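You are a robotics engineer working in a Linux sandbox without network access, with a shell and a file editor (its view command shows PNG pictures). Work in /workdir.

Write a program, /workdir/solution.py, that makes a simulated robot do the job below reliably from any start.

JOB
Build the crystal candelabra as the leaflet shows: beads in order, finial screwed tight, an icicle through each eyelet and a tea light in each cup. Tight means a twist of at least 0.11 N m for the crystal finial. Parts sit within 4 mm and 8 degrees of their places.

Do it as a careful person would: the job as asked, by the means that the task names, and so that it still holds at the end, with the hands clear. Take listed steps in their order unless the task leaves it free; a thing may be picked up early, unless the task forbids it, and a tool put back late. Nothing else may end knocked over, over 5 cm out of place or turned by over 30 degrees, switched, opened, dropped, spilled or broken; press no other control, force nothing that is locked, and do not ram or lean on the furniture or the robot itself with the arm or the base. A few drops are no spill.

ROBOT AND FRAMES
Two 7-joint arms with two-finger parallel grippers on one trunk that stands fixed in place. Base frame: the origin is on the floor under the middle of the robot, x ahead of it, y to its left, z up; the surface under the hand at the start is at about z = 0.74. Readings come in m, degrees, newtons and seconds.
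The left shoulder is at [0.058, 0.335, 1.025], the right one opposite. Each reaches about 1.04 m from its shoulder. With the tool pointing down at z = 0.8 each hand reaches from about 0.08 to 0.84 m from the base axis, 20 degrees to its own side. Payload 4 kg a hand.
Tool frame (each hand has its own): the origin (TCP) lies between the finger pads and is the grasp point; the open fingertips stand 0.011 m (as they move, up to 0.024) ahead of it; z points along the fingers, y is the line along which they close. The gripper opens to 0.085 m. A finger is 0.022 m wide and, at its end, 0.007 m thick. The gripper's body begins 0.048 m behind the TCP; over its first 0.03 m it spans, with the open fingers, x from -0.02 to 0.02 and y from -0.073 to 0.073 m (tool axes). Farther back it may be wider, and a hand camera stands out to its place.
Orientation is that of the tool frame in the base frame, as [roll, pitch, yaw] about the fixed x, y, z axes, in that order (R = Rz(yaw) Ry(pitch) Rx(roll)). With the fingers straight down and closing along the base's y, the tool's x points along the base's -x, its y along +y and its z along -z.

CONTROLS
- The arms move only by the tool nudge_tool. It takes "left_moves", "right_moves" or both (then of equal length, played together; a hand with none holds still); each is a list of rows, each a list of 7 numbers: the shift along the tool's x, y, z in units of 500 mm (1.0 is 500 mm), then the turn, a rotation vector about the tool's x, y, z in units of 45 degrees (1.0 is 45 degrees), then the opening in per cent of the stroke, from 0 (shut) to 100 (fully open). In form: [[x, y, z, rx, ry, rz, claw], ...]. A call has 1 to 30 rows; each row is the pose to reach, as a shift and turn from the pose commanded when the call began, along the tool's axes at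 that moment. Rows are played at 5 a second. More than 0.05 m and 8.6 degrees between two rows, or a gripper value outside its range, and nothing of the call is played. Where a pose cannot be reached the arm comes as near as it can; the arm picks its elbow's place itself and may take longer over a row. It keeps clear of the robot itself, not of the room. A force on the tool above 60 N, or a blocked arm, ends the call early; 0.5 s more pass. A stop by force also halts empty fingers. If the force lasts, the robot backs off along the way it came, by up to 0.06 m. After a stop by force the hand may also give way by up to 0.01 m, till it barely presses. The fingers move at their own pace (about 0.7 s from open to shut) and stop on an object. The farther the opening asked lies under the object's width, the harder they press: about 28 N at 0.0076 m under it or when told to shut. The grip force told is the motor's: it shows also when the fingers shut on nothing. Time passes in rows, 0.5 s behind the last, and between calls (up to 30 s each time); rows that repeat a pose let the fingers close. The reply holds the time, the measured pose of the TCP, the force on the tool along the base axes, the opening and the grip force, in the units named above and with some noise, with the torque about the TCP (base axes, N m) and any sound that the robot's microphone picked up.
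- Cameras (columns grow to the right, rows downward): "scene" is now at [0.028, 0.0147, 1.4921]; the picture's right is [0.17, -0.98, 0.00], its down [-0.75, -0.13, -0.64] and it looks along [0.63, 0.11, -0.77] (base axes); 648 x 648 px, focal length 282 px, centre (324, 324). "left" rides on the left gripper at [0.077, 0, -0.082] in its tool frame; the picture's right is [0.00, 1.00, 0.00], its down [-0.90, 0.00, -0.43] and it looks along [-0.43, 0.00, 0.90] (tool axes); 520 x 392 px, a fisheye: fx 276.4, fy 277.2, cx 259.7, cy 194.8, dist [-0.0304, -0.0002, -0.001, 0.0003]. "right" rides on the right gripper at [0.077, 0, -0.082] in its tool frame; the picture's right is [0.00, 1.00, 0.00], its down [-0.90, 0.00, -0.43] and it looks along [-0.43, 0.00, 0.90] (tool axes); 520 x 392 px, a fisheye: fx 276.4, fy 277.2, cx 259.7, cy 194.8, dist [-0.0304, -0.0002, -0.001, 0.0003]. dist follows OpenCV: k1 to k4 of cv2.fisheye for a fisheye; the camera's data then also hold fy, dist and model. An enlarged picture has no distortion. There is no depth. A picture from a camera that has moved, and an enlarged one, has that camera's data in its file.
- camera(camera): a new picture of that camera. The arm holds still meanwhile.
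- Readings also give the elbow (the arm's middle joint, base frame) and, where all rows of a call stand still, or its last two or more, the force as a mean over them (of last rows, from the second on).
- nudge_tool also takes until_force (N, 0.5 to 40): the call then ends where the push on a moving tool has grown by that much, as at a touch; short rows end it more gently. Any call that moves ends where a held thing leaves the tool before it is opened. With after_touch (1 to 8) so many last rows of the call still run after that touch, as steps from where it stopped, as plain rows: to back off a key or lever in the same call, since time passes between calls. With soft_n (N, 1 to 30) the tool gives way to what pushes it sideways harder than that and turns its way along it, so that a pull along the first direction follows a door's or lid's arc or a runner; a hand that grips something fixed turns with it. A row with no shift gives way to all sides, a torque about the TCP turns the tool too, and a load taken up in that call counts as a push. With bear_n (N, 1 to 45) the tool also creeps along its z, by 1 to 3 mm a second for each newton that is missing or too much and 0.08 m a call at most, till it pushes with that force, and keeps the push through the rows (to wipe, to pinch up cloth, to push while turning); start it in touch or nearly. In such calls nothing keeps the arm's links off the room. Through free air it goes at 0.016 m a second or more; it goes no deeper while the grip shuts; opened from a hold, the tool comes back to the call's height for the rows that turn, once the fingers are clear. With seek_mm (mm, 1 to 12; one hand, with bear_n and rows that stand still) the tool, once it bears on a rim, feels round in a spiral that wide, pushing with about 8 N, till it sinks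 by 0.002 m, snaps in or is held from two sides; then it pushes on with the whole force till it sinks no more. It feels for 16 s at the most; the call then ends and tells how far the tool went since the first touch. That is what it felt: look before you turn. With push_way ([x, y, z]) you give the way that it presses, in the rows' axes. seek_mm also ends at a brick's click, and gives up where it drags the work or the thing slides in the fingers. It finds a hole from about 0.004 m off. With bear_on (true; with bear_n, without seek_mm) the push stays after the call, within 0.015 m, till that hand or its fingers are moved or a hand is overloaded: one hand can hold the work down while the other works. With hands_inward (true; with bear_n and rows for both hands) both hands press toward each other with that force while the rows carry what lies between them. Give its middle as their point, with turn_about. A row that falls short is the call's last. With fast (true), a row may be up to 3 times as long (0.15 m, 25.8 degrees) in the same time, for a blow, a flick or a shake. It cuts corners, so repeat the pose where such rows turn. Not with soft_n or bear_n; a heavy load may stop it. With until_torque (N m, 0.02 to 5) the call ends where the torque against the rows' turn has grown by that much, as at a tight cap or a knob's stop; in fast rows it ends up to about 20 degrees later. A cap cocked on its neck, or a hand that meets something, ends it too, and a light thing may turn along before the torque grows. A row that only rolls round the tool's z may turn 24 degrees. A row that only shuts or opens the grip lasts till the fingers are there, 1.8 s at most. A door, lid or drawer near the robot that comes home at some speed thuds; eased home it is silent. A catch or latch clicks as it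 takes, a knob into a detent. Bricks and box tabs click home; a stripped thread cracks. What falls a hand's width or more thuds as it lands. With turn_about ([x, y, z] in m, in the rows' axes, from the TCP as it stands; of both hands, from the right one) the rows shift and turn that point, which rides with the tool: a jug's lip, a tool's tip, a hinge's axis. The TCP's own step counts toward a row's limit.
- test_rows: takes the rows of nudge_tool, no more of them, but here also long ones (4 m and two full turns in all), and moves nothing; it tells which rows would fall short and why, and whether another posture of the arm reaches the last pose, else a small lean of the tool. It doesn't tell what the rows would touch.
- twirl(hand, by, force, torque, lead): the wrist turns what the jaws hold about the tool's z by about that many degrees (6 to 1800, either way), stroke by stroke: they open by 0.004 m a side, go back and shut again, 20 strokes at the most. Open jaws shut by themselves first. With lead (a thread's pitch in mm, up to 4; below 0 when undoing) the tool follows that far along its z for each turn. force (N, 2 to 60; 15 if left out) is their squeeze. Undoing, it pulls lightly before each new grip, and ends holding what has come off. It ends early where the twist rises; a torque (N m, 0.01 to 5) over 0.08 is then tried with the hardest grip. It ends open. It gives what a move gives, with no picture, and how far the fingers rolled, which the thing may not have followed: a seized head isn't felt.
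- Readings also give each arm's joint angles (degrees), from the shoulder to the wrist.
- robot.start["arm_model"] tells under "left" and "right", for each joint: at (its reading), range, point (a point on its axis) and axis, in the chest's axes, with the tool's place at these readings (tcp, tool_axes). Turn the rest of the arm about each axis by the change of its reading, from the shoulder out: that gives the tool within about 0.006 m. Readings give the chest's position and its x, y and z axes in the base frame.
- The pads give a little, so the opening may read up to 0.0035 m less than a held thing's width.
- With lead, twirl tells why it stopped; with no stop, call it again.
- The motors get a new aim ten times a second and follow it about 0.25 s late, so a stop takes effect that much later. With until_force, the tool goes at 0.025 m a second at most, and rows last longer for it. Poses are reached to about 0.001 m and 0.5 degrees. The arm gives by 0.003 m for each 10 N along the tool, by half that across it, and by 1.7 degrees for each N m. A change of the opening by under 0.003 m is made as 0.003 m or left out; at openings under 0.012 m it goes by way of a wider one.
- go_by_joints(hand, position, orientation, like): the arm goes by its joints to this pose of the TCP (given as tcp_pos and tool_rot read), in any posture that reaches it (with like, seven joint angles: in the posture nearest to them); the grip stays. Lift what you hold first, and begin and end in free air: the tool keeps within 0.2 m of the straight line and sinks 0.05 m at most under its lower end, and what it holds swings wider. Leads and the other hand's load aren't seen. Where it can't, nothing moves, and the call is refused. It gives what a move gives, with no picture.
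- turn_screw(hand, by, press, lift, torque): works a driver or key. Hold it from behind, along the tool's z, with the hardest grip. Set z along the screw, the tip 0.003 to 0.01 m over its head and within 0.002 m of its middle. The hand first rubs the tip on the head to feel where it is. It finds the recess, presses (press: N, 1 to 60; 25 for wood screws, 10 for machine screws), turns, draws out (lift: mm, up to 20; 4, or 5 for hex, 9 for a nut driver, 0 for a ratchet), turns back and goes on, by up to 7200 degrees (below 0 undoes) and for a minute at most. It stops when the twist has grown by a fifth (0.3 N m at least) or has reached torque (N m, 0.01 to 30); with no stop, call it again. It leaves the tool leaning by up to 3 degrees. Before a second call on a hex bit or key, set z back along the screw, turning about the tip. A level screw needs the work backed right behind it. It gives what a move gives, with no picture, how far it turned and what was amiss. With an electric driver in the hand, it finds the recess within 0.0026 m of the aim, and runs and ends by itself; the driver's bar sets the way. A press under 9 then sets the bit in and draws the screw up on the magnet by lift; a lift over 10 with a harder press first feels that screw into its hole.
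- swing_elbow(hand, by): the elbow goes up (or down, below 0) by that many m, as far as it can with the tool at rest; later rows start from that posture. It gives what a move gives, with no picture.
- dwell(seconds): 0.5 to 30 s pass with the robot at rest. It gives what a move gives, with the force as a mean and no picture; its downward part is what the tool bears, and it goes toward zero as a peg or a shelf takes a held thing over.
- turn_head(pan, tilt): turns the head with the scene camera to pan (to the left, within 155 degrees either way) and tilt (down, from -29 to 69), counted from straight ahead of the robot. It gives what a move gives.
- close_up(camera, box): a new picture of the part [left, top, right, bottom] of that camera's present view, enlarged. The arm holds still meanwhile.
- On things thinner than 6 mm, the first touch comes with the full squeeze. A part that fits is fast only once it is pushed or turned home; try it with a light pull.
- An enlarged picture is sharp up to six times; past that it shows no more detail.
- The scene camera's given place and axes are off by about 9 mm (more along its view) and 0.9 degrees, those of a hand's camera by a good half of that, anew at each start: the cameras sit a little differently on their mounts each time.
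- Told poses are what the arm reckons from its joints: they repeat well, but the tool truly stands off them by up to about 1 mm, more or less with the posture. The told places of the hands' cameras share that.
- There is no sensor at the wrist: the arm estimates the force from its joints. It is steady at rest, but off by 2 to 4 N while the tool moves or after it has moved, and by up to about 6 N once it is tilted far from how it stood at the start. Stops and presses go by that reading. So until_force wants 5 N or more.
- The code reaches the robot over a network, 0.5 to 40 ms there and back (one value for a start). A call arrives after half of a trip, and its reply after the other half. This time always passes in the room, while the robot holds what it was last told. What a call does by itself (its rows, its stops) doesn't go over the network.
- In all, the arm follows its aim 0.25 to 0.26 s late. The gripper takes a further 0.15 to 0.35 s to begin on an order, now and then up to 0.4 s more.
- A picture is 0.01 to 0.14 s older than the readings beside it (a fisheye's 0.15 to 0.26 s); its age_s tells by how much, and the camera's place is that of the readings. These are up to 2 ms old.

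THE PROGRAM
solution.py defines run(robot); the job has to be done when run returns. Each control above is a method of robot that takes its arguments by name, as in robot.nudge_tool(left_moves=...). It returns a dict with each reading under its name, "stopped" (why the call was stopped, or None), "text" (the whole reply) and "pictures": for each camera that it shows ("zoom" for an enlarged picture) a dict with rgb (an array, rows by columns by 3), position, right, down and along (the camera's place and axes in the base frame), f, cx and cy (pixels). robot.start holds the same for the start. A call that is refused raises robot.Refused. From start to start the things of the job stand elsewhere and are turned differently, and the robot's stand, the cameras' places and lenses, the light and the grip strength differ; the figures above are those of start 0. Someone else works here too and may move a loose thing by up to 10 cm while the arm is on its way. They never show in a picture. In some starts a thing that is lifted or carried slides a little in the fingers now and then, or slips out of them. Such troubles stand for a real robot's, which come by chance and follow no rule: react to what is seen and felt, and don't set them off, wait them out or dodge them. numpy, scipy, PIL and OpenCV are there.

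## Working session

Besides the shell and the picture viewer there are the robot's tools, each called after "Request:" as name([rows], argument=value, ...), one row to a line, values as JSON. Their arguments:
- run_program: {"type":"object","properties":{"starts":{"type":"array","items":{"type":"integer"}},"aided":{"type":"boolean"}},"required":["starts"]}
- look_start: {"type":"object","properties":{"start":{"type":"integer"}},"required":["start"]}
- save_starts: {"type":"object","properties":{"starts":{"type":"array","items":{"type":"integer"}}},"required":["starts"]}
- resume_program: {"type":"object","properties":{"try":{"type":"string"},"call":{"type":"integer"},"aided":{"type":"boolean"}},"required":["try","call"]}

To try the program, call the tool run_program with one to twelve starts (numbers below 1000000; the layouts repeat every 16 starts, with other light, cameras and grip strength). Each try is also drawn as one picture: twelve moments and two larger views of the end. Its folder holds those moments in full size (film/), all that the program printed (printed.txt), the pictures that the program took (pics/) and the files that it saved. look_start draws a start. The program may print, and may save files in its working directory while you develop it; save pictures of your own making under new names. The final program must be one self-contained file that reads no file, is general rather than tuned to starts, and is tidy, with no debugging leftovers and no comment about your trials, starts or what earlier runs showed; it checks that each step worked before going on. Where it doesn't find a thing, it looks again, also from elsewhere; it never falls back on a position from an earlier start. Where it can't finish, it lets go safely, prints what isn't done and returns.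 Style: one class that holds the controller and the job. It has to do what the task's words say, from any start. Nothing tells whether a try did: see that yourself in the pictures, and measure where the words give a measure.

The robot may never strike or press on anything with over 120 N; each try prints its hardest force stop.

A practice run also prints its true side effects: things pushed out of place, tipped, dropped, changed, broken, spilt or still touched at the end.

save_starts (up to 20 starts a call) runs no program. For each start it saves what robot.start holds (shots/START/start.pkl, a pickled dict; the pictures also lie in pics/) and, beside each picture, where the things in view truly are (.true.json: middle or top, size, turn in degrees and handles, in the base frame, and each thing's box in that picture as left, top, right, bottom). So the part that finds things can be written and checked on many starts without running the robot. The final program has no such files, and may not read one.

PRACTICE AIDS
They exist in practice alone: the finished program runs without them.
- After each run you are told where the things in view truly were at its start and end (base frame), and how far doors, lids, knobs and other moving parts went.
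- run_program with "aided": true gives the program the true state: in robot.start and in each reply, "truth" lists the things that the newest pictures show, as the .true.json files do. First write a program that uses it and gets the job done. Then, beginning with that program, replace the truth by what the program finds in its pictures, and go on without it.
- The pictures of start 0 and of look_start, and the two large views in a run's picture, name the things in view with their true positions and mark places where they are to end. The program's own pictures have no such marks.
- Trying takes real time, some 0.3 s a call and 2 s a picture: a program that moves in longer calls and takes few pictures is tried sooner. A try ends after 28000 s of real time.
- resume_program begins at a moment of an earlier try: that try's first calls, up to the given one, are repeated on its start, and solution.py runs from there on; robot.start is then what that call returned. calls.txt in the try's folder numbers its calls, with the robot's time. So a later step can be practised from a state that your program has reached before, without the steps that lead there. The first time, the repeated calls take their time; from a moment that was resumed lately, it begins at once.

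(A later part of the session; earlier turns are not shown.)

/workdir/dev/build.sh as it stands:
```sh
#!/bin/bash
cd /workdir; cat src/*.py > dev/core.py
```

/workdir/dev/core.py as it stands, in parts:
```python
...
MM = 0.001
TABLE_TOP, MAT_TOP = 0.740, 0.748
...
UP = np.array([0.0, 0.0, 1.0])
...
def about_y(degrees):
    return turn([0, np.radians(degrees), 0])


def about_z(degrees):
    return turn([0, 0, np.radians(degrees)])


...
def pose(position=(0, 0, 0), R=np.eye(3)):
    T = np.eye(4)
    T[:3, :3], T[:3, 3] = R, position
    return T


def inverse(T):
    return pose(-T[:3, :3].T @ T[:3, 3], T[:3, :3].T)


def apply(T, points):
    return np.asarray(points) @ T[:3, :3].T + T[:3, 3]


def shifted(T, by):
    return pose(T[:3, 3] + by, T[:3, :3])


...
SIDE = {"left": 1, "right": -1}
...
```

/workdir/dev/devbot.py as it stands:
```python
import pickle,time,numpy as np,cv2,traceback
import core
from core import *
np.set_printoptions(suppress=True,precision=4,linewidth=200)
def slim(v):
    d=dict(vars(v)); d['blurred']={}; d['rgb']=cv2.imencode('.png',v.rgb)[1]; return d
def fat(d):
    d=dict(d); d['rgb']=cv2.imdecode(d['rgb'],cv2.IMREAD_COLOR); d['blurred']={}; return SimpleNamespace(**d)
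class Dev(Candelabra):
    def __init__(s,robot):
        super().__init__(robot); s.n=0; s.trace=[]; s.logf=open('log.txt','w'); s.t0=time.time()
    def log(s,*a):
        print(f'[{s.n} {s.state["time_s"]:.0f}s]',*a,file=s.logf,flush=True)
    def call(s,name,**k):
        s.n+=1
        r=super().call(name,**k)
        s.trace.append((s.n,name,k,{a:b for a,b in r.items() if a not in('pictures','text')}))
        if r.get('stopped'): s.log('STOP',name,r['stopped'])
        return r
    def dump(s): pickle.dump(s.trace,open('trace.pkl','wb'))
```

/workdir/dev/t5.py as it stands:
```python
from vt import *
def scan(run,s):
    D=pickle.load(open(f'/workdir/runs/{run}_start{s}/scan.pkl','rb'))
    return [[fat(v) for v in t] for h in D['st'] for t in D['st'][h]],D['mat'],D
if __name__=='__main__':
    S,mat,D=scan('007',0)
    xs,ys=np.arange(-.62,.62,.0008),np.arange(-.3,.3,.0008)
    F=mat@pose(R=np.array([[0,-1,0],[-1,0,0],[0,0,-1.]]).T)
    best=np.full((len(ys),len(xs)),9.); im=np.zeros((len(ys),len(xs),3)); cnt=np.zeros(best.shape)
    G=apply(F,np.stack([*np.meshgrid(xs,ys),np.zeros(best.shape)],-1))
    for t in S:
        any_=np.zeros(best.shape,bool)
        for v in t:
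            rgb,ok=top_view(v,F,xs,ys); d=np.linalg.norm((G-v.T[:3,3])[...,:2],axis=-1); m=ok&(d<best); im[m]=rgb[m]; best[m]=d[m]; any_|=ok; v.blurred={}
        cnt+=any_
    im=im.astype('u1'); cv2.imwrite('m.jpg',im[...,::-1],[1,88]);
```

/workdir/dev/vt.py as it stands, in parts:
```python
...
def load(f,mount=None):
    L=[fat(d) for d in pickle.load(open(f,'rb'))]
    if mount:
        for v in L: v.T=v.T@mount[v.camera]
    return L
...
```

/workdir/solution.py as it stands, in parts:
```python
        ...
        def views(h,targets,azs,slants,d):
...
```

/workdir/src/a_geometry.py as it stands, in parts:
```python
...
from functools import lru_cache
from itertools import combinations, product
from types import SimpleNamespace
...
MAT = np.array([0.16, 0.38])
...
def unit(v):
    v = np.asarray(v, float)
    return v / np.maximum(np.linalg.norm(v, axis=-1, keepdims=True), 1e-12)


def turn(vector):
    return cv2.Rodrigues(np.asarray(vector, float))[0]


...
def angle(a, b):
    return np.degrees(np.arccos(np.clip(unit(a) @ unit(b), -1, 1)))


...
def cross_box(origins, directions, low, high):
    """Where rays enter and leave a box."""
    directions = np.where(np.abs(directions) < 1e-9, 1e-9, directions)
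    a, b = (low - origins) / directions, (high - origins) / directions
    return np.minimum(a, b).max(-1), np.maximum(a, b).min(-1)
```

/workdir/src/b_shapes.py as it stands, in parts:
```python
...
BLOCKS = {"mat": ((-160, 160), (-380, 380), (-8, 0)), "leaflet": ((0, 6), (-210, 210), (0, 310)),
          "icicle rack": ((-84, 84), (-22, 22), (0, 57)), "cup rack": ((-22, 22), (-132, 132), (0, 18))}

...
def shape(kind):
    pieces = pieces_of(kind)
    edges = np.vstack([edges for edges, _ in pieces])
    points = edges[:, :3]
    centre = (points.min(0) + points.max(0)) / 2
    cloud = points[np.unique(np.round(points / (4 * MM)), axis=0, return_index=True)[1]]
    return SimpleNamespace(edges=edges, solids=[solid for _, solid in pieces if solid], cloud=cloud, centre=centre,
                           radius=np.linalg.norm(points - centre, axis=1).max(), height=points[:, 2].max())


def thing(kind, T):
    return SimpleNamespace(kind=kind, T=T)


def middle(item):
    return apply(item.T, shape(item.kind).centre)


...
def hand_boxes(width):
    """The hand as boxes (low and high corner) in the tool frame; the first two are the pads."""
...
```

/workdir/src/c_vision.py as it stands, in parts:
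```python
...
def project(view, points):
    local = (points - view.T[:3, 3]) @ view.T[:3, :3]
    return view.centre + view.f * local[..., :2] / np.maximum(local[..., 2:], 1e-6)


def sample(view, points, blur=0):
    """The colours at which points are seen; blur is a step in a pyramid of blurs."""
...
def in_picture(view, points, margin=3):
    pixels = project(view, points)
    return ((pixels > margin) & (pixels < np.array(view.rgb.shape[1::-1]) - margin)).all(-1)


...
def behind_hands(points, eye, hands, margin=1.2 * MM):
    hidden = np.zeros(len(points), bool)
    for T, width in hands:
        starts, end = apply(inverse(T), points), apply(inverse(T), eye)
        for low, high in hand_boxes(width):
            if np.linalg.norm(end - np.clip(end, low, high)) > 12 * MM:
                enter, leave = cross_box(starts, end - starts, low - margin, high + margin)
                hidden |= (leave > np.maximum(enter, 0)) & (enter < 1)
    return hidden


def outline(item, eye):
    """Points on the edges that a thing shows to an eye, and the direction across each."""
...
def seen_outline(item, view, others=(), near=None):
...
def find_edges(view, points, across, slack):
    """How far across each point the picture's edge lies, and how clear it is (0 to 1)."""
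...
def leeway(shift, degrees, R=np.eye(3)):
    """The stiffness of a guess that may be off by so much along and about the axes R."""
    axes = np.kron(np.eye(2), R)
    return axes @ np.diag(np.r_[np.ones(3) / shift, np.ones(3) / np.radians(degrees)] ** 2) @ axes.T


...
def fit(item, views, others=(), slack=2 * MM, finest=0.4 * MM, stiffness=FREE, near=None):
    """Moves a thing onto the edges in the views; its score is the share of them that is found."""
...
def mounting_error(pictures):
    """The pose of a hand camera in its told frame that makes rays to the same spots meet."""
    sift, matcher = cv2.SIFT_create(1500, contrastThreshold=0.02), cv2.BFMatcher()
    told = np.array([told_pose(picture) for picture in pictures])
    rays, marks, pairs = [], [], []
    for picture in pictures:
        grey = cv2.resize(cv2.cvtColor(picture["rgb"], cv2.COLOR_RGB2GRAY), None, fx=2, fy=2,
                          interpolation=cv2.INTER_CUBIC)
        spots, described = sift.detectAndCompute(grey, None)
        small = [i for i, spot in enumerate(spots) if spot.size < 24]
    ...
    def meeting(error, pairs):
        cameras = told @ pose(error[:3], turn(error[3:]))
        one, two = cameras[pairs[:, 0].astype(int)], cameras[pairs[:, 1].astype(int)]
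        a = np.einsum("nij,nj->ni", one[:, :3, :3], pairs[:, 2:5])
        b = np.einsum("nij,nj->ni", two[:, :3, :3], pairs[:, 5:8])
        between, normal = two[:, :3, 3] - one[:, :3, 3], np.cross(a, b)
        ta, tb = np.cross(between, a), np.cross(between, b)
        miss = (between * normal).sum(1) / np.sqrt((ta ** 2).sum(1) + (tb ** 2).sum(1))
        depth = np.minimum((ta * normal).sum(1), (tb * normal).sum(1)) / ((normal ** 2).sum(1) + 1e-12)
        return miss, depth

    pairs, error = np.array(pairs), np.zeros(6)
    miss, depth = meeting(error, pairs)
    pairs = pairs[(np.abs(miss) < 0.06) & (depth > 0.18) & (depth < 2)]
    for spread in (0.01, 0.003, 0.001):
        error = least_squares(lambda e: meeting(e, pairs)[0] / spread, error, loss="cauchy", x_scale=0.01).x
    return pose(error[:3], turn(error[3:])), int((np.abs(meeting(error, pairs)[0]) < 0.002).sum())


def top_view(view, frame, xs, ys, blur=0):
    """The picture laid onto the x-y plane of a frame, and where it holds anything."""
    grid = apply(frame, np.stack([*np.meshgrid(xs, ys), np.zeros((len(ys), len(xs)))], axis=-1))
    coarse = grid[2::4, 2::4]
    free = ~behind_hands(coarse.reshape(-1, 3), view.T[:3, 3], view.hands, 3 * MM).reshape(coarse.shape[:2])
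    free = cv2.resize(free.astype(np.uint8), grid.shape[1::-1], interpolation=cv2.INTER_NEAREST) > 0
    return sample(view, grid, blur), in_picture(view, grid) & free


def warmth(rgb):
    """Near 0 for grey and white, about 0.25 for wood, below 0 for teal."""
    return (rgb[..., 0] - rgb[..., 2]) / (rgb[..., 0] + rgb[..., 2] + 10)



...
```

View /workdir/m.jpg

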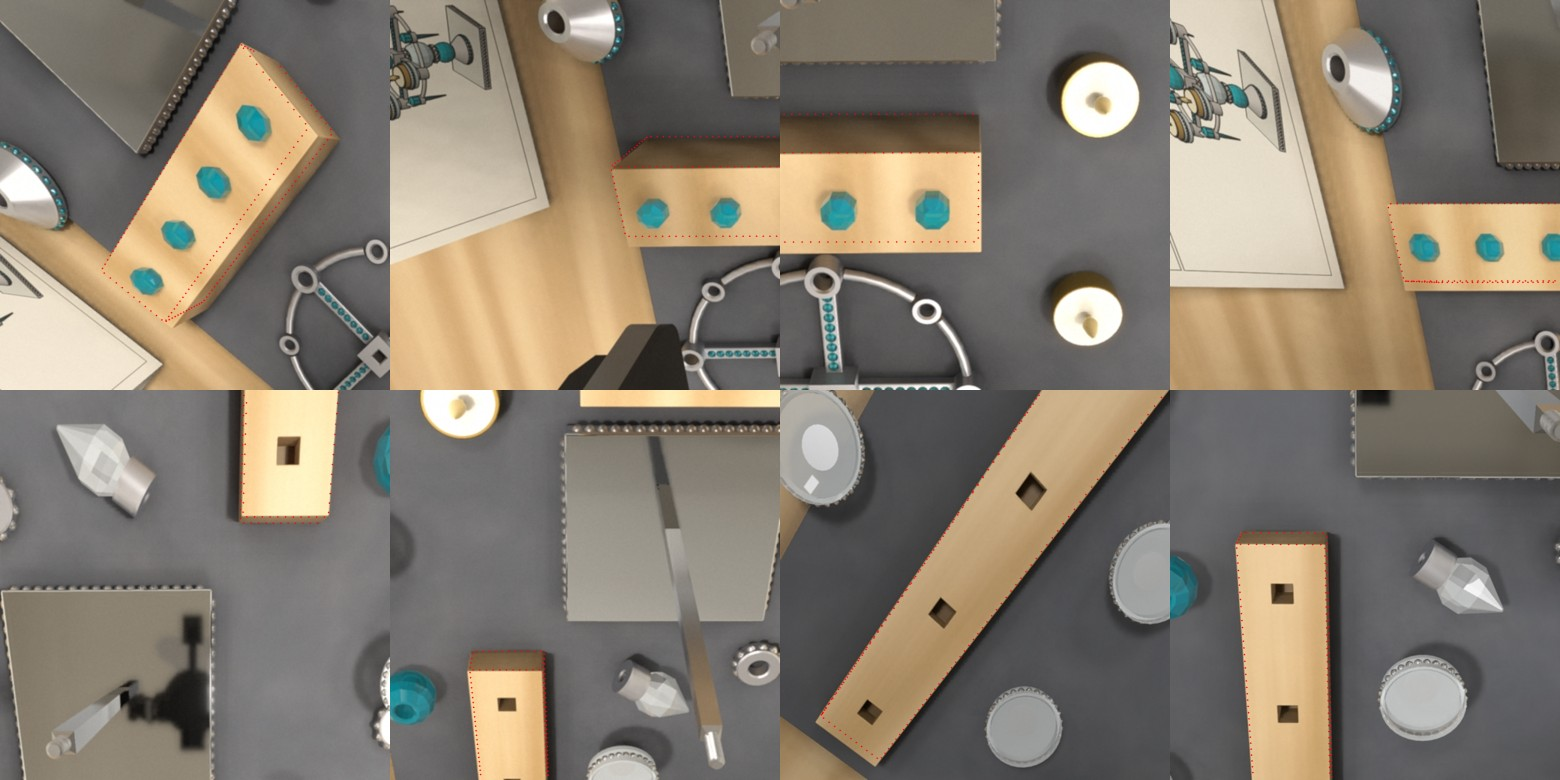

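```bash
cd /workdir && python - <<'EOF'
p='src/b_shapes.py'; s=open(p).read()
s=s.replace('((-84, 84), (-22, 22), (0, 57))','((-84, 84), (-25, 25), (0, 56))').replace('((-22, 22), (-132, 132), (0, 18))','((-22, 22), (-135, 135), (0, 20))')
open(p,'w').write(s)
EOF
cat > src/c_wsearch.py <<'EOF'


# ------------------------------------------------------------------------ search

CELL, LAYER = 2 * MM, 4 * MM
# The tilts at which each kind comes to rest, the usual ones first.
RESTS = {"foot": (0, 20), "spacer": (0, 25), "bead": (0, 90), "ball": (0, 90), "cup": (0, 35, 67),
         "light": (0, 20), "finial": (90,), "icicle": (), "crown": (0,), "base": (0,),
         "icicle rack": (0,), "cup rack": (0,)}
FALLEN = {"foot": (126, 180), "spacer": (90,), "cup": (180,), "light": (90,), "finial": (0,), "icicle": (86,)}
YAWS = {"crown": np.arange(0, 90, 6), "base": np.arange(0, 90, 3), "icicle rack": (-3, 0, 3), "cup rack": (-2, 0, 2)}
TEAL = ("bead", "icicle")


def edge_layers(views, frame, xs, ys):
    """For level planes from the table up: the edge directions that the views agree on."""
    heights = TABLE_TOP + LAYER * np.arange(17)
    sums = np.zeros((len(heights), len(ys), len(xs), 3), np.float32)
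    plane = pose([*frame[:2, 3], MAT_TOP + 15 * MM], frame[:3, :3])
    for view in views:
        eye = apply(inverse(plane), view.T[:3, 3])
        corners = (np.array(list(product((0, view.rgb.shape[1]), (0, view.rgb.shape[0])))) - view.centre) / view.f
        rays = np.c_[corners, np.ones(4)] @ (plane[:3, :3].T @ view.T[:3, :3]).T
        spots = eye[:2] + rays[:, :2] * eye[2] / np.maximum(-rays[:, 2:], 0.3)
        low = np.maximum(spots.min(0), [xs[0] - 0.03, ys[0] - 0.03])
        high = np.minimum(spots.max(0), [xs[-1] + 0.03, ys[-1] + 0.03])
        if (high - low).min() < 0.02:
            continue
        us, vs = np.arange(low[0], high[0], MM), np.arange(low[1], high[1], MM)
        rgb, valid = top_view(view, plane, us, vs, blur=1)
        dx, dy = (cv2.Sobel(np.sqrt(rgb + 8), -1, *order) / 8 for order in ((1, 0), (0, 1)))
        tensor = cv2.GaussianBlur(np.stack([dx * dx - dy * dy, 2 * dx * dy, dx * dx + dy * dy], -1).sum(2), (0, 0), 1)
        steep = eye[2] ** 2 / (eye[2] ** 2 + (us - eye[0]) ** 2 + (vs[:, None] - eye[1]) ** 2)
        field = np.dstack([tensor[..., :2] / (tensor[..., 2:] + 0.2 ** 2), np.ones(valid.shape)])
        field = (field * (valid * steep ** 3)[..., None]).astype(np.float32)
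        for total, height in zip(sums, heights):
            scale = 1 - (height - plane[2, 3]) / eye[2]
            corner = (eye[:2] + scale * (low - eye[:2]) - [xs[0], ys[0]]) / CELL
            total += cv2.warpAffine(field, np.c_[np.eye(2) * scale * MM / CELL, corner], (len(xs), len(ys)))
    return np.moveaxis(sums[..., :2] / (sums[..., 2:] + 0.05), -1, 1).copy()


@lru_cache(None)
def template(kind, tilt, yaw):
    """A pose at rest on the origin, and for its edges from above: cell, layer and direction."""
    form, R = shape(kind), about_z(yaw) @ about_y(tilt)
    T = pose(-np.r_[(R @ form.centre)[:2], (form.edges[:, :3] @ R[2]).min()], R)
    points, across = outline(thing(kind, T), UP * 0.4)
    low = np.flatnonzero(points[:, 2] < 14.4 * LAYER)
    chosen = np.random.default_rng(0).permutation(low)[:60]
    twice = 2 * np.arctan2(across[chosen, 1], across[chosen, 0])
    return T, np.round(points[chosen] / [CELL, CELL, LAYER]).astype(int), np.c_[np.cos(twice), np.sin(twice)]


def guesses(layers, frame, xs, ys, kind, tilts, count):
    """The likeliest poses of a kind in edge layers, each with its agreement."""
    best, winner, options = np.zeros(layers.shape[2:], np.float32), np.zeros(layers.shape[2:], int), []
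    for tilt, floor in product(tilts, (2,) if kind in BLOCKS else (0, 2)):
        step = 360 if tilt in (0, 180) else 45 if tilt < 30 or kind in ("bead", "ball") else 15
        for yaw in YAWS.get(kind, range(0, 360, step)):
            T, cells, ways = template(kind, tilt, yaw)
            score = np.zeros_like(best)
            for (i, j, k), way in zip(cells, ways):
                if abs(i) < len(xs) and abs(j) < len(ys):
                    target = score[max(0, -j):len(ys) - max(0, j), max(0, -i):len(xs) - max(0, i)]
                    for layer, weight in zip(layers[k + floor], way / len(ways)):
                        cv2.scaleAdd(layer[max(0, j):len(ys) + min(0, j), max(0, i):len(xs) + min(0, i)],
                                     weight, target, target)
            winner[score > best] = len(options)
            np.maximum(best, score, out=best)
            options.append(shifted(T, UP * (TABLE_TOP + floor * LAYER - frame[2, 3])))
    rows, columns = np.nonzero((best == cv2.dilate(best, np.ones((13, 13)))) & (best > 0.15))
    order = np.argsort(-best[rows, columns])[:count]
    return [(float(best[j, i]), thing(kind, frame @ shifted(options[winner[j, i]], [xs[i], ys[j], 0])))
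            for j, i in zip(rows[order], columns[order])]
EOF
dev/build.sh; cat > dev/t10.py <<'EOF'
from vt import *
from t5 import scan
import json
NAME={'silver stem foot':'foot','teal crystal bead':'bead','rhinestone spacer':'spacer','clear crystal ball':'ball','candelabra crown':'crown','candelabra base':'base','crystal peg cup':'cup','gold tea light':'light','teal icicle':'icicle'}
def truth(s): return [(NAME[t['name']],np.array(t['centre']),t['tilt']) for t in json.load(open(f'/workdir/shots/{s%16}/pics/000_scene.true.json'))['things']]
COUNT=dict(foot=1,spacer=2,bead=2,ball=1,cup=4,light=4,finial=1,crown=1,base=1); COUNT.update({'icicle rack':1,'cup rack':1})
if __name__=='__main__':
  for run,s in [('007',0),('012',11),('012',8)]:
    S,mat,D=scan(run,s); V=[v for t in S for v in t]; t=time.time()
    xs,ys=np.arange(-.26,.3,CELL),np.arange(-.56,.6,CELL); L=edge_layers(V,mat,xs,ys); print('layers',time.time()-t); TR=truth(s)
    for kind,n in COUNT.items():
        t=time.time(); G=guesses(L,mat,xs,ys,kind,RESTS[kind],n+4); o=[]
        for sc,g in G:
            k,c,ti=min(TR,key=lambda q:np.linalg.norm((q[1]-middle(g))[:2])); d=np.linalg.norm((c-middle(g))[:2])
            o.append(f"{sc:.2f}{'*' if k==kind and d<.008 else ':'+k if d<.03 else '?'}"+(f'{tilt(g):.0f}/{ti}' if k==kind and d<.008 and (ti or tilt(g)) else ''))
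        print(kind,'%.1fs'%(time.time()-t),' '.join(o))
EOF
python dev/t10.py
```

```text
layers 9.265638589859009
foot 0.3s 0.61*20/18 0.52:cup 0.51? 0.51:light 0.50:light
spacer 0.2s 0.75* 0.62* 0.56:bead 0.55:crown 0.54:light 0.54:bead
bead 0.2s 0.82:light 0.77*90/0 0.75*90/0 0.75? 0.74:light 0.73:light
ball 0.2s 0.79:cup 0.78:light 0.77:cup 0.77? 0.72:cup
cup 1.1s 0.85* 0.85* 0.78* 0.77:light 0.75:light 0.73? 0.73? 0.72:spacer
light 0.2s 0.88? 0.88*20/0 0.84* 0.82*20/15 0.74:bead 0.74:bead 0.57:cup 0.57:ball
finial 0.5s 0.54? 0.41? 0.39? 0.39? 0.39?
crown 0.4s 0.76* 0.23? 0.21? 0.21? 0.20:crown
base 0.5s 0.61* 0.58? 0.56? 0.46? 0.46?
icicle rack 0.0s 0.94:icicle 0.64? 0.50? 0.46:icicle 0.39?
cup rack 0.0s 0.95? 0.77? 0.72? 0.67? 0.66?
layers 9.173170804977417
foot 0.3s 0.75* 0.52:light 0.51:cup 0.50? 0.47:ball
spacer 0.2s 0.78* 0.63*25/20 0.63:bead 0.59:bead 0.57:crown 0.55:light
bead 0.2s 0.80:light 0.79*90/0 0.77*90/0 0.75? 0.75:light 0.74:light
ball 0.2s 0.79:light 0.78:cup 0.78*90/0 0.75? 0.65:light
cup 1.8s 0.84* 0.82:ball 0.76:light 0.70? 0.68? 0.66:light 0.64:light 0.62:light
light 0.3s 0.90*20/0 0.88? 0.86*20/0 0.82*20/18 0.76:bead 0.74:bead 0.64:ball 0.61:cup
finial 0.5s 0.56? 0.41? 0.40? 0.40:bead 0.40:bead
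crown 0.4s 0.75* 0.26? 0.23? 0.22? 0.21?
base 0.4s 0.62* 0.54? 0.53? 0.50? 0.46?
icicle rack 0.0s 0.93:icicle 0.50? 0.47? 0.37? 0.37?
cup rack 0.0s 0.95? 0.79? 0.72? 0.68? 0.66?
layers 9.226762771606445
foot 0.3s 0.73* 0.53:light 0.52? 0.50:spacer 0.49?
spacer 0.2s 0.83* 0.58*0/19 0.55:bead 0.55:crown 0.54:light 0.51:bead
bead 0.1s 0.84:light 0.79*90/0 0.75? 0.75*90/90 0.74:light 0.73:light
ball 0.1s 0.78? 0.78:cup 0.77:cup 0.77:cup 0.76?
cup 0.6s 0.86* 0.86* 0.83? 0.82* 0.76? 0.74? 0.73:ball 0.67:light
light 0.1s 0.90? 0.86* 0.84* 0.81*20/16 0.78:bead 0.69:bead 0.66:spacer 0.60?
finial 0.2s 0.48? 0.39? 0.39? 0.39? 0.37?
crown 0.1s 0.61* 0.21? 0.21? 0.21? 0.21?
base 0.2s 0.58* 0.54? 0.51? 0.45? 0.42?
icicle rack 0.0s 0.93:icicle 0.64? 0.48? 0.45? 0.36?
cup rack 0.0s 0.95? 0.60? 0.60? 0.60? 0.60?
```

```bash
cd /workdir && python - <<'EOF'
p='src/c_wsearch.py'; s=open(p).read()
s=s.replace('''        low = np.maximum(spots.min(0), [xs[0] - 0.03, ys[0] - 0.03])
        high = np.minimum(spots.max(0), [xs[-1] + 0.03, ys[-1] + 0.03])
''','''        low = np.max([spots.min(0), eye[:2] - 1.3 * eye[2], [xs[0] - 0.03, ys[0] - 0.03]], axis=0)
        high = np.min([spots.max(0), eye[:2] + 1.3 * eye[2], [xs[-1] + 0.03, ys[-1] + 0.03]], axis=0)
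''')
s=s.replace('''        dx, dy = (cv2.Sobel(np.sqrt(rgb + 8), -1, *order) / 8 for order in ((1, 0), (0, 1)))
        tensor = cv2.GaussianBlur(np.stack([dx * dx - dy * dy, 2 * dx * dy, dx * dx + dy * dy], -1).sum(2), (0, 0), 1)
''','''        dx, dy = (cv2.Sobel(np.sqrt(rgb + 8), -1, *order) / 8 for order in ((1, 0), (0, 1)))
        tensor = [cv2.transform(part, np.ones((1, 3))) for part in (dx * dx - dy * dy, 2 * dx * dy, dx * dx + dy * dy)]
        tensor = cv2.GaussianBlur(cv2.merge(tensor), (0, 0), 1)
''')
s=s.replace('''            total += cv2.warpAffine(field, np.c_[np.eye(2) * scale * MM / CELL, corner], (len(xs), len(ys)))
''','''            start = np.clip(corner, 0, total.shape[1::-1]).astype(int)
            part = total[start[1]:start[1] + len(vs), start[0]:start[0] + len(us)]
            if part.size:
                part += cv2.warpAffine(field, np.c_[np.eye(2) * scale * MM / CELL, corner - start], part.shape[1::-1])
        view.blurred.clear()
''')
s+='''

def best_views(views, item, count):
    """The pictures of a thing from up to count places, steep ones first and well apart."""
    centre, radius, places = middle(item), shape(item.kind).radius, {}
    probes = centre + 0.6 * radius * np.array([[0, 0, 0], [1, 0, 0], [-1, 0, 0], [0, 1, 0], [0, -1, 0]])
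    for view in views:
        seen = in_picture(view, probes)
        if seen.any():
            seen &= ~behind_hands(probes, view.T[:3, 3], view.hands)
            place = places.setdefault(tuple(np.round(view.T[:3, 3], 2)), SimpleNamespace(views=[], seen=False))
            place.views.append(view)
            place.seen |= seen
    ways = {eye: unit(eye - centre) for eye, place in places.items() if place.seen.sum() >= 3}
    chosen = []
    while ways and len(chosen) < count:
        eye = max(ways, key=lambda eye: min([30, *(angle(ways[eye], way) for _, way in chosen)]) - 0.5 * angle(ways[eye], UP))
        chosen.append((eye, ways.pop(eye)))
    return [view for eye, _ in chosen for view in places[eye].views]


def tealness(item, views):
    """How teal a thing's outside looks: near 0 for grey, about 0.4 for the teal crystal."""
    cloud = shape(item.kind).cloud
    points = apply(item.T, cloud[cloud[:, 2] > 0.75 * shape(item.kind).height] if item.kind == "icicle" else cloud)
    points = (points + points.mean(0)) / 2
    colours = [sample(view, points[None], 1)[0][in_picture(view, points)] for view in views]
    colours = np.vstack([np.zeros((1, 3)), *colours])
    return float(np.median(-warmth(colours)))
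'''
open(p,'w').write(s)
p='src/c_vision.py'; s=open(p).read()
a=s.index('def top_view'); b=s.index('def warmth')
s=s[:a]+'''def top_view(view, frame, xs, ys, blur=0):
    """The picture laid onto the x-y plane of a frame, and where it holds anything."""
    grid = (frame[:3, 3] + xs[:, None] * frame[:3, 0] + ys[:, None, None] * frame[:3, 1]).astype(np.float32)
    coarse = grid[2::5, 2::5]
    free = ~behind_hands(coarse.reshape(-1, 3), view.T[:3, 3], view.hands, 3 * MM).reshape(coarse.shape[:2])
    free = cv2.resize((free & in_picture(view, coarse, 6)).astype(np.uint8), grid.shape[1::-1])
    return sample(view, grid, blur), free > 0


'''+s[b:]
s=s.replace('''    local = (points - view.T[:3, 3]) @ view.T[:3, :3]
    return view.centre + view.f * local[..., :2] / np.maximum(local[..., 2:], 1e-6)''','''    lens = np.array([[view.f, 0, view.centre[0]], [0, view.f, view.centre[1]], [0, 0, 1]]) @ inverse(view.T)[:3]
    points = np.asarray(points)
    if not points.size:
        return points[..., :2]
    scaled = cv2.transform(points.reshape(1, -1, 3), lens).reshape(points.shape)
    return scaled[..., :2] / np.maximum(scaled[..., 2:], 1e-6)''')
s=s.replace('''        for low, high in hand_boxes(width):
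''','''        boxes = hand_boxes(width)
        enter, leave = cross_box(starts, end - starts, boxes[:, 0].min(0) - margin, boxes[:, 1].max(0) + margin)
        if not ((leave > np.maximum(enter, 0)) & (enter < 1)).any():
            continue
        for low, high in boxes:
''')
s=s.replace('''    return np.minimum(a, b).max(-1), np.maximum(a, b).min(-1)''','')
open(p,'w').write(s)
p='src/a_geometry.py'; s=open(p).read()
s=s.replace('''    return np.minimum(a, b).max(-1), np.maximum(a, b).min(-1)''','''    near, far = np.minimum(a, b).T, np.maximum(a, b).T
    return np.maximum(np.maximum(near[0], near[1]), near[2]), np.minimum(np.minimum(far[0], far[1]), far[2])''')
open(p,'w').write(s)
EOF
dev/build.sh; cat > dev/t11.py <<'EOF'
from t10 import *
for run,s in [('007',0),('012',11),('012',8)]:
    S,mat,D=scan(run,s); V=[v for t in S for v in t]; t=time.time()
    xs,ys=np.arange(-.26,.3,CELL),np.arange(-.56,.6,CELL); L=edge_layers(V,mat,xs,ys); print('layers',time.time()-t); TR=truth(s)
    for kind,n in COUNT.items():
        t=time.time(); G=guesses(L,mat,xs,ys,kind,RESTS[kind],n+(5 if shape(kind).radius<.05 else 1)+4*(kind=='ball')); o=[]
        for sc,g in G:
            vs=best_views(V,g,4); g=fit(g,vs,slack=2.5*MM,finest=.7*MM)
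            k,c,ti=min(TR,key=lambda q:np.linalg.norm((q[1]-middle(g))[:2])); d=np.linalg.norm((c-middle(g))[:2]); low=apply(g.T,shape(kind).cloud)[:,2].min()
            o.append(f"{g.score*100:.0f}{'*' if k==kind and d<.008 else ':'+k[:3] if d<.03 else '?'}"+(f'[{tilt(g):.0f}/{ti} {d*1e3:.1f}]' if k==kind and d<.008 else '')+f'z{(low-.748)*1e3:.0f}'+('T' if tealness(g,vs)>.15 else ''))
        print(kind,'%.1fs'%(time.time()-t),' '.join(o))
EOF
python dev/t11.py
```

```text
layers 3.2613651752471924
foot 1.3s 59*[18/18 1.0]z-7 29:cupz-13 19?z-4 25:ligz12 27:ligz1 32:cupz3
spacer 1.5s 71*[0/0 1.1]z0 58*[5/0 0.2]z-2 40:beaz7T 38:croz11 26:ligz6 37:beaz10T 26?z-12
bead 0.7s 53:ligz-2 63*[90/0 0.6]z-2T 42:ligz1 64*[87/0 1.0]z-1T 34?z3 48:ligz-4 47:spaz-15
ball 1.0s 65:cupz3 64:cupz2 44:ligz-12 43?z-14 62:cupz-4 59*[96/0 0.9]z-2 57:spaz1 50:ligz-27 51:ligz-21 28:beaz-20T
cup 1.9s 79*[1/0 0.2]z0 77*[0/0 1.0]z0 69*[4/0 0.6]z-8 34:ligz-20 31:ligz-19 32?z-9 38?z-23 44:balz-9 62:spaz-7
light 1.0s 61*[0/0 1.1]z0 57?z0 64*[0/0 0.5]z-8 68*[15/15 1.1]z-8 35:beaz-11T 36:beaz-8T 36:cupz9 34:balz9 34:cupz-2
finial 0.8s 69?z1 39?z-9 32?z-9 35?z-8 44?z-12 37?z-11
crown 1.3s 70*[0/0 1.4]z1 20?z0
base 0.7s 65*[0/0 1.0]z1 24?z-19
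icicle rack 0.3s 76:iciz1 53?z1
cup rack 0.2s 83?z-1 73?z-1
layers 2.897470474243164
foot 0.8s 79*[0/0 0.9]z-0 25:ligz3 31:cupz9 19?z-2 37:balz5 22:spaz-21
spacer 0.6s 71*[1/0 1.1]z-0 54:beaz11T 71*[21/20 0.9]z-9 38:beaz5T 40:croz9 34:ligz5 32?z-10
bead 0.6s 66:ligz-4 65*[87/0 0.1]z-1T 65*[87/0 1.2]z-2T 49?z5 39:ligz0 43:ligz1 49:spaz-19
ball 0.8s 45:ligz-13 68:cupz4 66*[90/0 0.7]z-2 38?z-12 44:ligz-16 62:ligz-21 54:cupz6 33:beaz-9T 33?z-3 27?z1
cup 1.3s 76*[2/0 0.5]z-1 50:balz-6 38:ligz-24 36?z-23 34?z-18 40:ligz-21 38:ligz-21 48:ligz-32 24:beaz-16T
light 1.1s 59*[1/0 0.6]z-2 66?z-1 58*[1/0 0.5]z-2 84*[18/18 0.4]z-9 34:beaz-9T 41:beaz-5T 41:balz11 38:cupz6 29:spaz-21
finial 0.8s 76?z-0 38?z-18 34:beaz-9T 41?z-11 32:beaz2T 35?z-7
crown 1.2s 72*[1/0 1.0]z-1 19?z-1
base 0.6s 71*[0/0 1.0]z-0 24?z-19
icicle rack 0.2s 83:iciz-1 60?z-1
cup rack 0.2s 80?z-1 63?z-1
layers 2.40051531791687
foot 0.9s 76*[0/0 1.0]z1 26:ligz-19 31?z10 26:spaz-18 27?z-8 32:cupz2
spacer 0.7s 71*[2/0 0.9]z-1 69*[18/19 1.4]z-9 43:beaz6T 40:croz9 31:ligz10 39:beaz4T 27?z-9
bead 0.5s 61:ligz-4 67*[87/0 1.0]z-3T 43?z4 68*[80/90 0.6]z-8T 45:ligz5 46:ligz-3 55:spaz-19
ball 0.9s 42?z-14 67:cupz3 65:cupz3 65:cupz1 65?z2 63*[80/0 0.9]z-2 41:ligz-16 52:ligz-14 59:ligz-22 29?z4
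cup 1.6s 78*[1/0 1.2]z-0 79*[1/0 1.3]z-0 72?z-1 66*[18/0 3.9]z-6 37?z-21 36?z-18 49:balz-5 38:ligz-26 37:ligz-24
light 0.9s 64?z-0 62*[1/0 1.1]z1 64*[0/0 0.8]z-8 74*[15/16 0.2]z-8 37:beaz-9T 38:beaz-11T 36:spaz-20 36?z5 44:cupz10
finial 0.8s 75?z0 41?z-10 40?z-11 44?z-13 29?z-8 31:ligz-11
crown 1.1s 72*[0/0 0.8]z-0 16?z-3
base 0.7s 72*[0/0 0.1]z-0 33?z-13
icicle rack 0.2s 81:iciz-0 59?z-0
cup rack 0.2s 80?z-1 53?z-9
```

```bash
cd /workdir && python - <<'EOF'
p='src/c_wsearch.py'; s=open(p).read()
s=s.replace('''def guesses(layers, frame, xs, ys, kind, tilts, count):
    """The likeliest poses of a kind in edge layers, each with its agreement."""''','''def guesses(layers, frame, xs, ys, kind, tilt):
    """Likely poses of a kind at one tilt in edge layers, the likeliest first."""''')
s=s.replace("for tilt, floor in product(tilts, (2,) if kind in BLOCKS else (0, 2)):","for floor in (2,) if kind in BLOCKS else (0, 2):")
s=s.replace('''[:count]
    return [(float(best[j, i]), thing(kind, frame @ shifted(options[winner[j, i]], [xs[i], ys[j], 0])))
''','''[:40]
    return [thing(kind, frame @ shifted(options[winner[j, i]], [xs[i], ys[j], 0]))
''')
a=s.index('# The tilts at which'); b=s.index('YAWS =')
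s=s[:a]+'''# The tilts at which each kind comes to rest: the usual ones, and those after a fall.
RESTS = {"icicle rack": (0,), "cup rack": (0,), "base": (0,), "crown": (0,), "light": (0, 20), "bead": (90,),
         "cup": (0, 30, 50, 67), "foot": (0, 20), "spacer": (0, 25), "finial": (90,), "ball": (90,), "icicle": ()}
FALLEN = {"foot": (126, 180), "spacer": (90,), "cup": (90, 160, 180), "light": (70, 90, 110), "finial": (0, 70, 110),
          "crown": (0,), "icicle": (86,)}
EITHER_END = ("bead", "ball", "spacer")
'''+s[b:]
s+='''

def around_of(item, things, gap=0.06):
    """The other things that stand near enough to hide some of a thing."""
    return [other for other in things if other is not item and other.kind != "mat"
            and np.linalg.norm((middle(other) - middle(item))[:2]) < shape(other.kind).radius + shape(item.kind).radius + gap]


def find_bore(item, views, others):
    """Refits a nearly round bead, starting from the directions in which its bore shows best."""
    centre, tried = middle(item), []
    for tilt in range(0, 91, 18):
        for yaw in np.arange(0, 360 if tilt < 90 else 180, 360 / max(1, round(20 * np.sin(np.radians(tilt))))):
            R = about_z(yaw) @ about_y(tilt)
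            tried.append(thing(item.kind, pose(centre - R @ shape(item.kind).centre, R)))
    tried.sort(key=lambda guess: -support(guess, views, others, 0.8 * MM))
    return max((fit(guess, views, others, MM, 0.5 * MM) for guess in tried[:3] + [item]), key=lambda found: found.support)


def support(item, views, others, slack):
    total = 0.0
    for view in views:
        points, across = seen_outline(item, view, others)
        if len(points):
            miss, clear = find_edges(view, points, across, slack)
            total += (clear * np.exp(-0.5 * (miss / slack) ** 2)).sum()
    return total


def floor_gap(item, mat):
    """How far a thing hovers over the mat or the table."""
    points = apply(inverse(mat) @ item.T, shape(item.kind).cloud)
    return (points[:, 2] + (MAT_TOP - TABLE_TOP) * (np.abs(points[:, :2]) > MAT).any(1)).min()


def overlaps(item, things, margin):
    """Whether a thing's middle lies in another, seen from above."""
    for other in things:
        offset = apply(inverse(other.T), middle(item))
        if other.kind in BLOCKS or other.kind == "base":
            cloud = shape(other.kind).cloud
            if other.kind != "mat" and ((offset > cloud.min(0) - margin) & (offset < cloud.max(0) + margin))[:2].all():
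                return True
        elif (np.linalg.norm((middle(other) - middle(item))[:2]) < 0.75 * shape(other.kind).width + margin
              and abs(middle(other)[2] - middle(item)[2]) < 0.05):
            return True
    return False


def search(views, mat, wanted, known):
    """Finds up to the wanted number of each kind, resting on the table and apart from the known things."""
    xs, ys = np.arange(-0.26, 0.32, CELL), np.arange(-0.58, 0.62, CELL)
    layers, found = edge_layers(views, mat, xs, ys), []
    for rests, tries, least in ((RESTS, 3, 0.55), (RESTS, 8, 0.47), (FALLEN, 4, 0.52)):
        for kind, tilts in rests.items():
            missing, fits = wanted.get(kind, 0) - sum(item.kind == kind for item in found), []
            for tilt in tilts if missing else ():
                fresh = (guess for guess in guesses(layers, mat, xs, ys, kind, tilt)
                         if not overlaps(guess, known + found, 2 * MM))
                for guess in islice(fresh, missing + tries):
                    seen = best_views(views, guess, 4)
                    if sum(item.score > 0.72 for item in fits) >= missing:
                        break
                    if not seen or (tealness(guess, seen) > 0.12) != (kind in TEAL):
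                        continue
                    item = fit(guess, seen, around_of(guess, known + found, 0.02), 2.5 * MM, 0.7 * MM)
                    if item.score > least and item.support > 60 and abs(floor_gap(item, mat)) < 4.5 * MM:
                        rivals = [other for other in fits if overlaps(item, [other], 0)]
                        if all(item.score > other.score for other in rivals):
                            fits = [other for other in fits if not any(other is rival for rival in rivals)] + [item]
            found += sorted(fits, key=lambda item: -item.score)[:missing]
    for i, item in enumerate(found):
        if item.kind in ("bead", "ball"):
            found[i] = find_bore(item, best_views(views, item, 3), around_of(item, known + found, 0.02))
    return found


def leaflet_in(points, mat):
    """The leaning leaflet behind the mat, from points in space; None if there is none."""
    lean = np.radians(30)
    x, y, z = apply(inverse(mat), points).T
    keep = (x > MAT[0]) & (x < 0.45) & (np.abs(y + 0.05) < 0.42) & (z > 0.012) & (z < 0.27)
    foot, y = (x - (z + MAT_TOP - TABLE_TOP) * np.tan(lean))[keep], y[keep]
    if len(y) < 60:
        return None
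    line = [np.median(foot), 0]
    for spread in (0.01, 0.002):
        line = least_squares(lambda q: (foot - q[0] - q[1] * y) / spread, line, loss="cauchy").x
    y = y[np.abs(foot - line[0] - line[1] * y) < 3 * MM]
    centre = np.percentile(y, [0.5, 99.5]).mean()
    R = about_z(-np.degrees(np.arctan(line[1]))) @ turn([0, lean, 0])
    return thing("leaflet", mat @ pose([line[0] + line[1] * centre, centre, TABLE_TOP - MAT_TOP], R))
'''
open(p,'w').write(s)
p='src/a_geometry.py'; s=open(p).read()
s=s.replace('combinations, product','combinations, islice, product'); open(p,'w').write(s)
p='src/b_shapes.py'; s=open(p).read()
s=s.replace('''height=points[:, 2].max())''','''height=points[:, 2].max(),
                           width=np.hypot(points[:, 0], points[:, 1]).max())''')
s=s.replace('''    cloud = points[np.unique(np.round(points / (4 * MM)), axis=0, return_index=True)[1]]
''','''    cloud = points[np.unique(np.round(points / (3 * MM)), axis=0, return_index=True)[1]]
''')
open(p,'w').write(s)
p='src/c_vision.py'; s=open(p).read()
s=s.replace('''    """The pose of a hand camera in its told frame that makes rays to the same spots meet."""''','''    """The pose of a hand camera in its told frame that makes rays to the same spots meet, and those spots."""''')
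s=s.replace('''        return miss, depth

''','''        reach = (tb * normal).sum(1) / ((normal ** 2).sum(1) + 1e-12)
        return miss, depth, one[:, :3, 3] + reach[:, None] * a, np.linalg.norm(normal, axis=1)

''')
s=s.replace("    miss, depth = meeting(error, pairs)\n","    miss, depth, _, _ = meeting(error, pairs)\n")
s=s.replace('''    return pose(error[:3], turn(error[3:])), int((np.abs(meeting(error, pairs)[0]) < 0.002).sum())''','''    miss, _, spots, parallax = meeting(error, pairs)
    return pose(error[:3], turn(error[3:])), spots[(np.abs(miss) < 0.002) & (parallax > 0.15)]''')
open(p,'w').write(s)
EOF
dev/build.sh; cat > dev/t12.py <<'EOF'
from t10 import *
from t8 import pic
import glob
runs=[('007',0),('012',11),('012',8),('012',10),('012',1),('012',4),('012',6)]
for run,s in [runs[int(a)] for a in sys.argv[1:]]:
    S,mat,D=scan(run,s); V=[v for t in S for v in t]; t=time.time(); TR=truth(s)
    X=np.vstack([mounting_error([p for p in map(pic,sorted(glob.glob(f'runs/{run}_start{s}/pics/*_{h}.png'))) if 'dist' in p])[1] for h in SIDE]); t1=time.time()
    mat=fit(thing('mat',mat),V,slack=12*MM,finest=1.5*MM,stiffness=leeway([.02,.02,1e-5],[.001,.001,5])).T
    lf=leaflet_in(X,mat); l2=fit(lf,V,slack=8*MM,finest=2*MM,stiffness=leeway([.002,.03,.002],[.1,.1,.5],lf.T[:3,:3])); t2=time.time()
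    F=search(V,mat,COUNT,[lf]); o=[]
    for g in F:
        k,c,ti=min(TR,key=lambda q:np.linalg.norm((q[1]-middle(g))[:2])); d=np.linalg.norm((c-middle(g))[:2])
        o.append(f"{g.kind} {g.score*100:.0f}"+(f'[{tilt(g):.0f}/{ti} {d*1e3:.1f}]' if k==g.kind and d<.008 else f'(?{tilt(g):.0f} {np.round(middle(g),3)})' if 'rack' not in g.kind else ''))
    print(s,len(F),'t %.0f %.0f %.0f'%(t1-t,t2-t1,time.time()-t2),'leaf',len(X),(inverse(mat)@lf.T)[:2,3].round(3),(inverse(lf.T)@l2.T)[:3,3].round(3),round(l2.score,2),' '.join(o),flush=True)
EOF
python dev/t12.py 0 1 2 3 > o1.txt 2>&1 & python dev/t12.py 4 5 6 > o2.txt 2>&1; wait; cat o1.txt o2.txt
```

```text
0 19 t 8 2 20 leaf 3288 [ 0.209 -0.091] [-0.001  0.008  0.007] 0.83 icicle rack 76 cup rack 83 base 65[0/0 1.0] crown 70[0/0 1.4] light 68[15/15 1.1] light 64[1/0 0.5] light 61[1/0 1.1] light 57(?2 [0.476 0.135 0.768]) bead 63[2/0 0.7] bead 64[1/0 0.7] cup 79[1/0 0.2] cup 77[0/0 1.0] cup 69[4/0 0.7] cup 56(?44 [0.399 0.044 0.762]) foot 59[18/18 1.0] spacer 71[0/0 1.1] spacer 63[3/0 0.6] finial 69(?88 [ 0.586 -0.052  0.762]) ball 63[0/0 0.8]
11 19 t 6 2 23 leaf 2539 [ 0.242 -0.039] [-0.001  0.031  0.006] 0.96 icicle rack 83 cup rack 80 base 71[0/0 1.0] crown 72[1/0 1.0] light 84[18/18 0.3] light 67(?1 [0.381 0.141 0.767]) light 59[1/0 0.6] light 57[1/0 0.5] bead 73[0/0 0.4] bead 51[89/0 1.2] cup 76[2/0 0.5] cup 71[67/67 0.7] cup 69(?49 [ 0.555 -0.369  0.754]) cup 65[48/50 0.6] foot 79[0/0 0.9] spacer 71[21/20 0.9] spacer 71[2/0 1.0] finial 76(?89 [ 0.442 -0.319  0.761]) ball 70[1/0 0.8]
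8 19 t 7 4 22 leaf 2838 [0.219 0.052] [ 0.    -0.015  0.007] 0.97 icicle rack 81 cup rack 80 base 72[0/0 0.1] crown 72[0/0 0.8] light 75[15/16 0.2] light 65[0/0 0.7] light 64(?1 [0.438 0.323 0.767]) light 63[1/0 1.2] bead 68[93/90 0.9] bead 79[0/0 1.2] cup 79[1/0 1.3] cup 78[1/0 1.2] cup 72(?8 [0.456 0.037 0.764]) cup 70[12/0 1.1] foot 76[0/0 1.0] spacer 72[2/0 0.9] spacer 69[18/19 1.4] finial 75(?88 [ 0.448 -0.278  0.762]) ball 65[0/0 0.9]
10 18 t 4 2 21 leaf 2710 [ 0.19  -0.045] [-0.    -0.008  0.005] 0.95 icicle rack 79 cup rack 86 base 70[0/0 0.3] crown 67[1/0 0.6] light 76[22/22 1.2] light 73(?25 [0.338 0.236 0.765]) light 72[18/18 0.5] light 62[1/0 0.8] bead 76[1/0 1.3] bead 74[1/180 1.5] cup 82(?1 [0.57  0.013 0.764]) cup 68[24/0 6.0] cup 68[5/0 1.7] foot 72[0/0 1.2] spacer 77[1/0 0.9] spacer 65[3/0 0.7] finial 72(?88 [ 0.621 -0.182  0.76 ]) ball 72[1/0 0.8]
1 19 t 7 3 19 leaf 2475 [ 0.233 -0.071] [0.002 0.019 0.003] 0.89 icicle rack 82 cup rack 81 base 70[0/0 1.2] crown 67[1/0 0.1] light 81[17/18 0.6] light 73(?21 [0.439 0.087 0.765]) light 59[2/0 0.4] light 57[2/0 0.4] bead 71[1/0 0.5] bead 69[2/0 2.0] cup 72(?6 [ 0.551 -0.417  0.764]) cup 70[14/0 2.9] cup 66[48/50 0.9] cup 62[24/0 6.4] foot 70[0/0 1.1] spacer 67[0/0 0.7] spacer 66[6/0 1.6] finial 72(?89 [ 0.617 -0.441  0.76 ]) ball 63[1/0 1.7]
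4 19 t 6 2 18 leaf 2372 [0.25 0.06] [0.001 0.004 0.006] 0.96 icicle rack 78 cup rack 77 base 71[0/0 0.6] crown 74[0/0 1.0] light 84[22/23 0.4] light 70[17/17 0.7] light 59[0/0 0.2] light 58(?2 [0.36  0.179 0.766]) bead 70[0/0 1.0] bead 72[0/0 1.2] cup 72[3/0 0.3] cup 70[29/0 6.0] cup 70(?6 [ 0.664 -0.22   0.755]) cup 67[10/0 3.0] foot 73[1/0 0.6] spacer 70[4/0 1.2] spacer 70[0/0 1.8] finial 60(?90 [ 0.316 -0.022  0.751]) ball 59[1/180 1.2]
6 19 t 8 3 23 leaf 2089 [0.232 0.007] [-0.    -0.018  0.006] 0.96 icicle rack 82 cup rack 81 base 67[0/0 0.9] crown 71[0/0 1.3] light 82(?18 [0.464 0.403 0.765]) light 79[16/16 0.8] light 76[25/25 0.6] light 67[1/0 0.6] bead 75[1/0 0.7] bead 72[1/0 0.2] cup 72[1/0 0.6] cup 67(?15 [ 0.345 -0.096  0.766]) cup 65[24/0 6.2] cup 56[21/34 4.6] foot 69[0/0 0.2] spacer 67[2/0 0.1] spacer 64[0/0 0.5] finial 67(?88 [ 0.52  -0.355  0.761]) ball 53[1/0 0.2]
```

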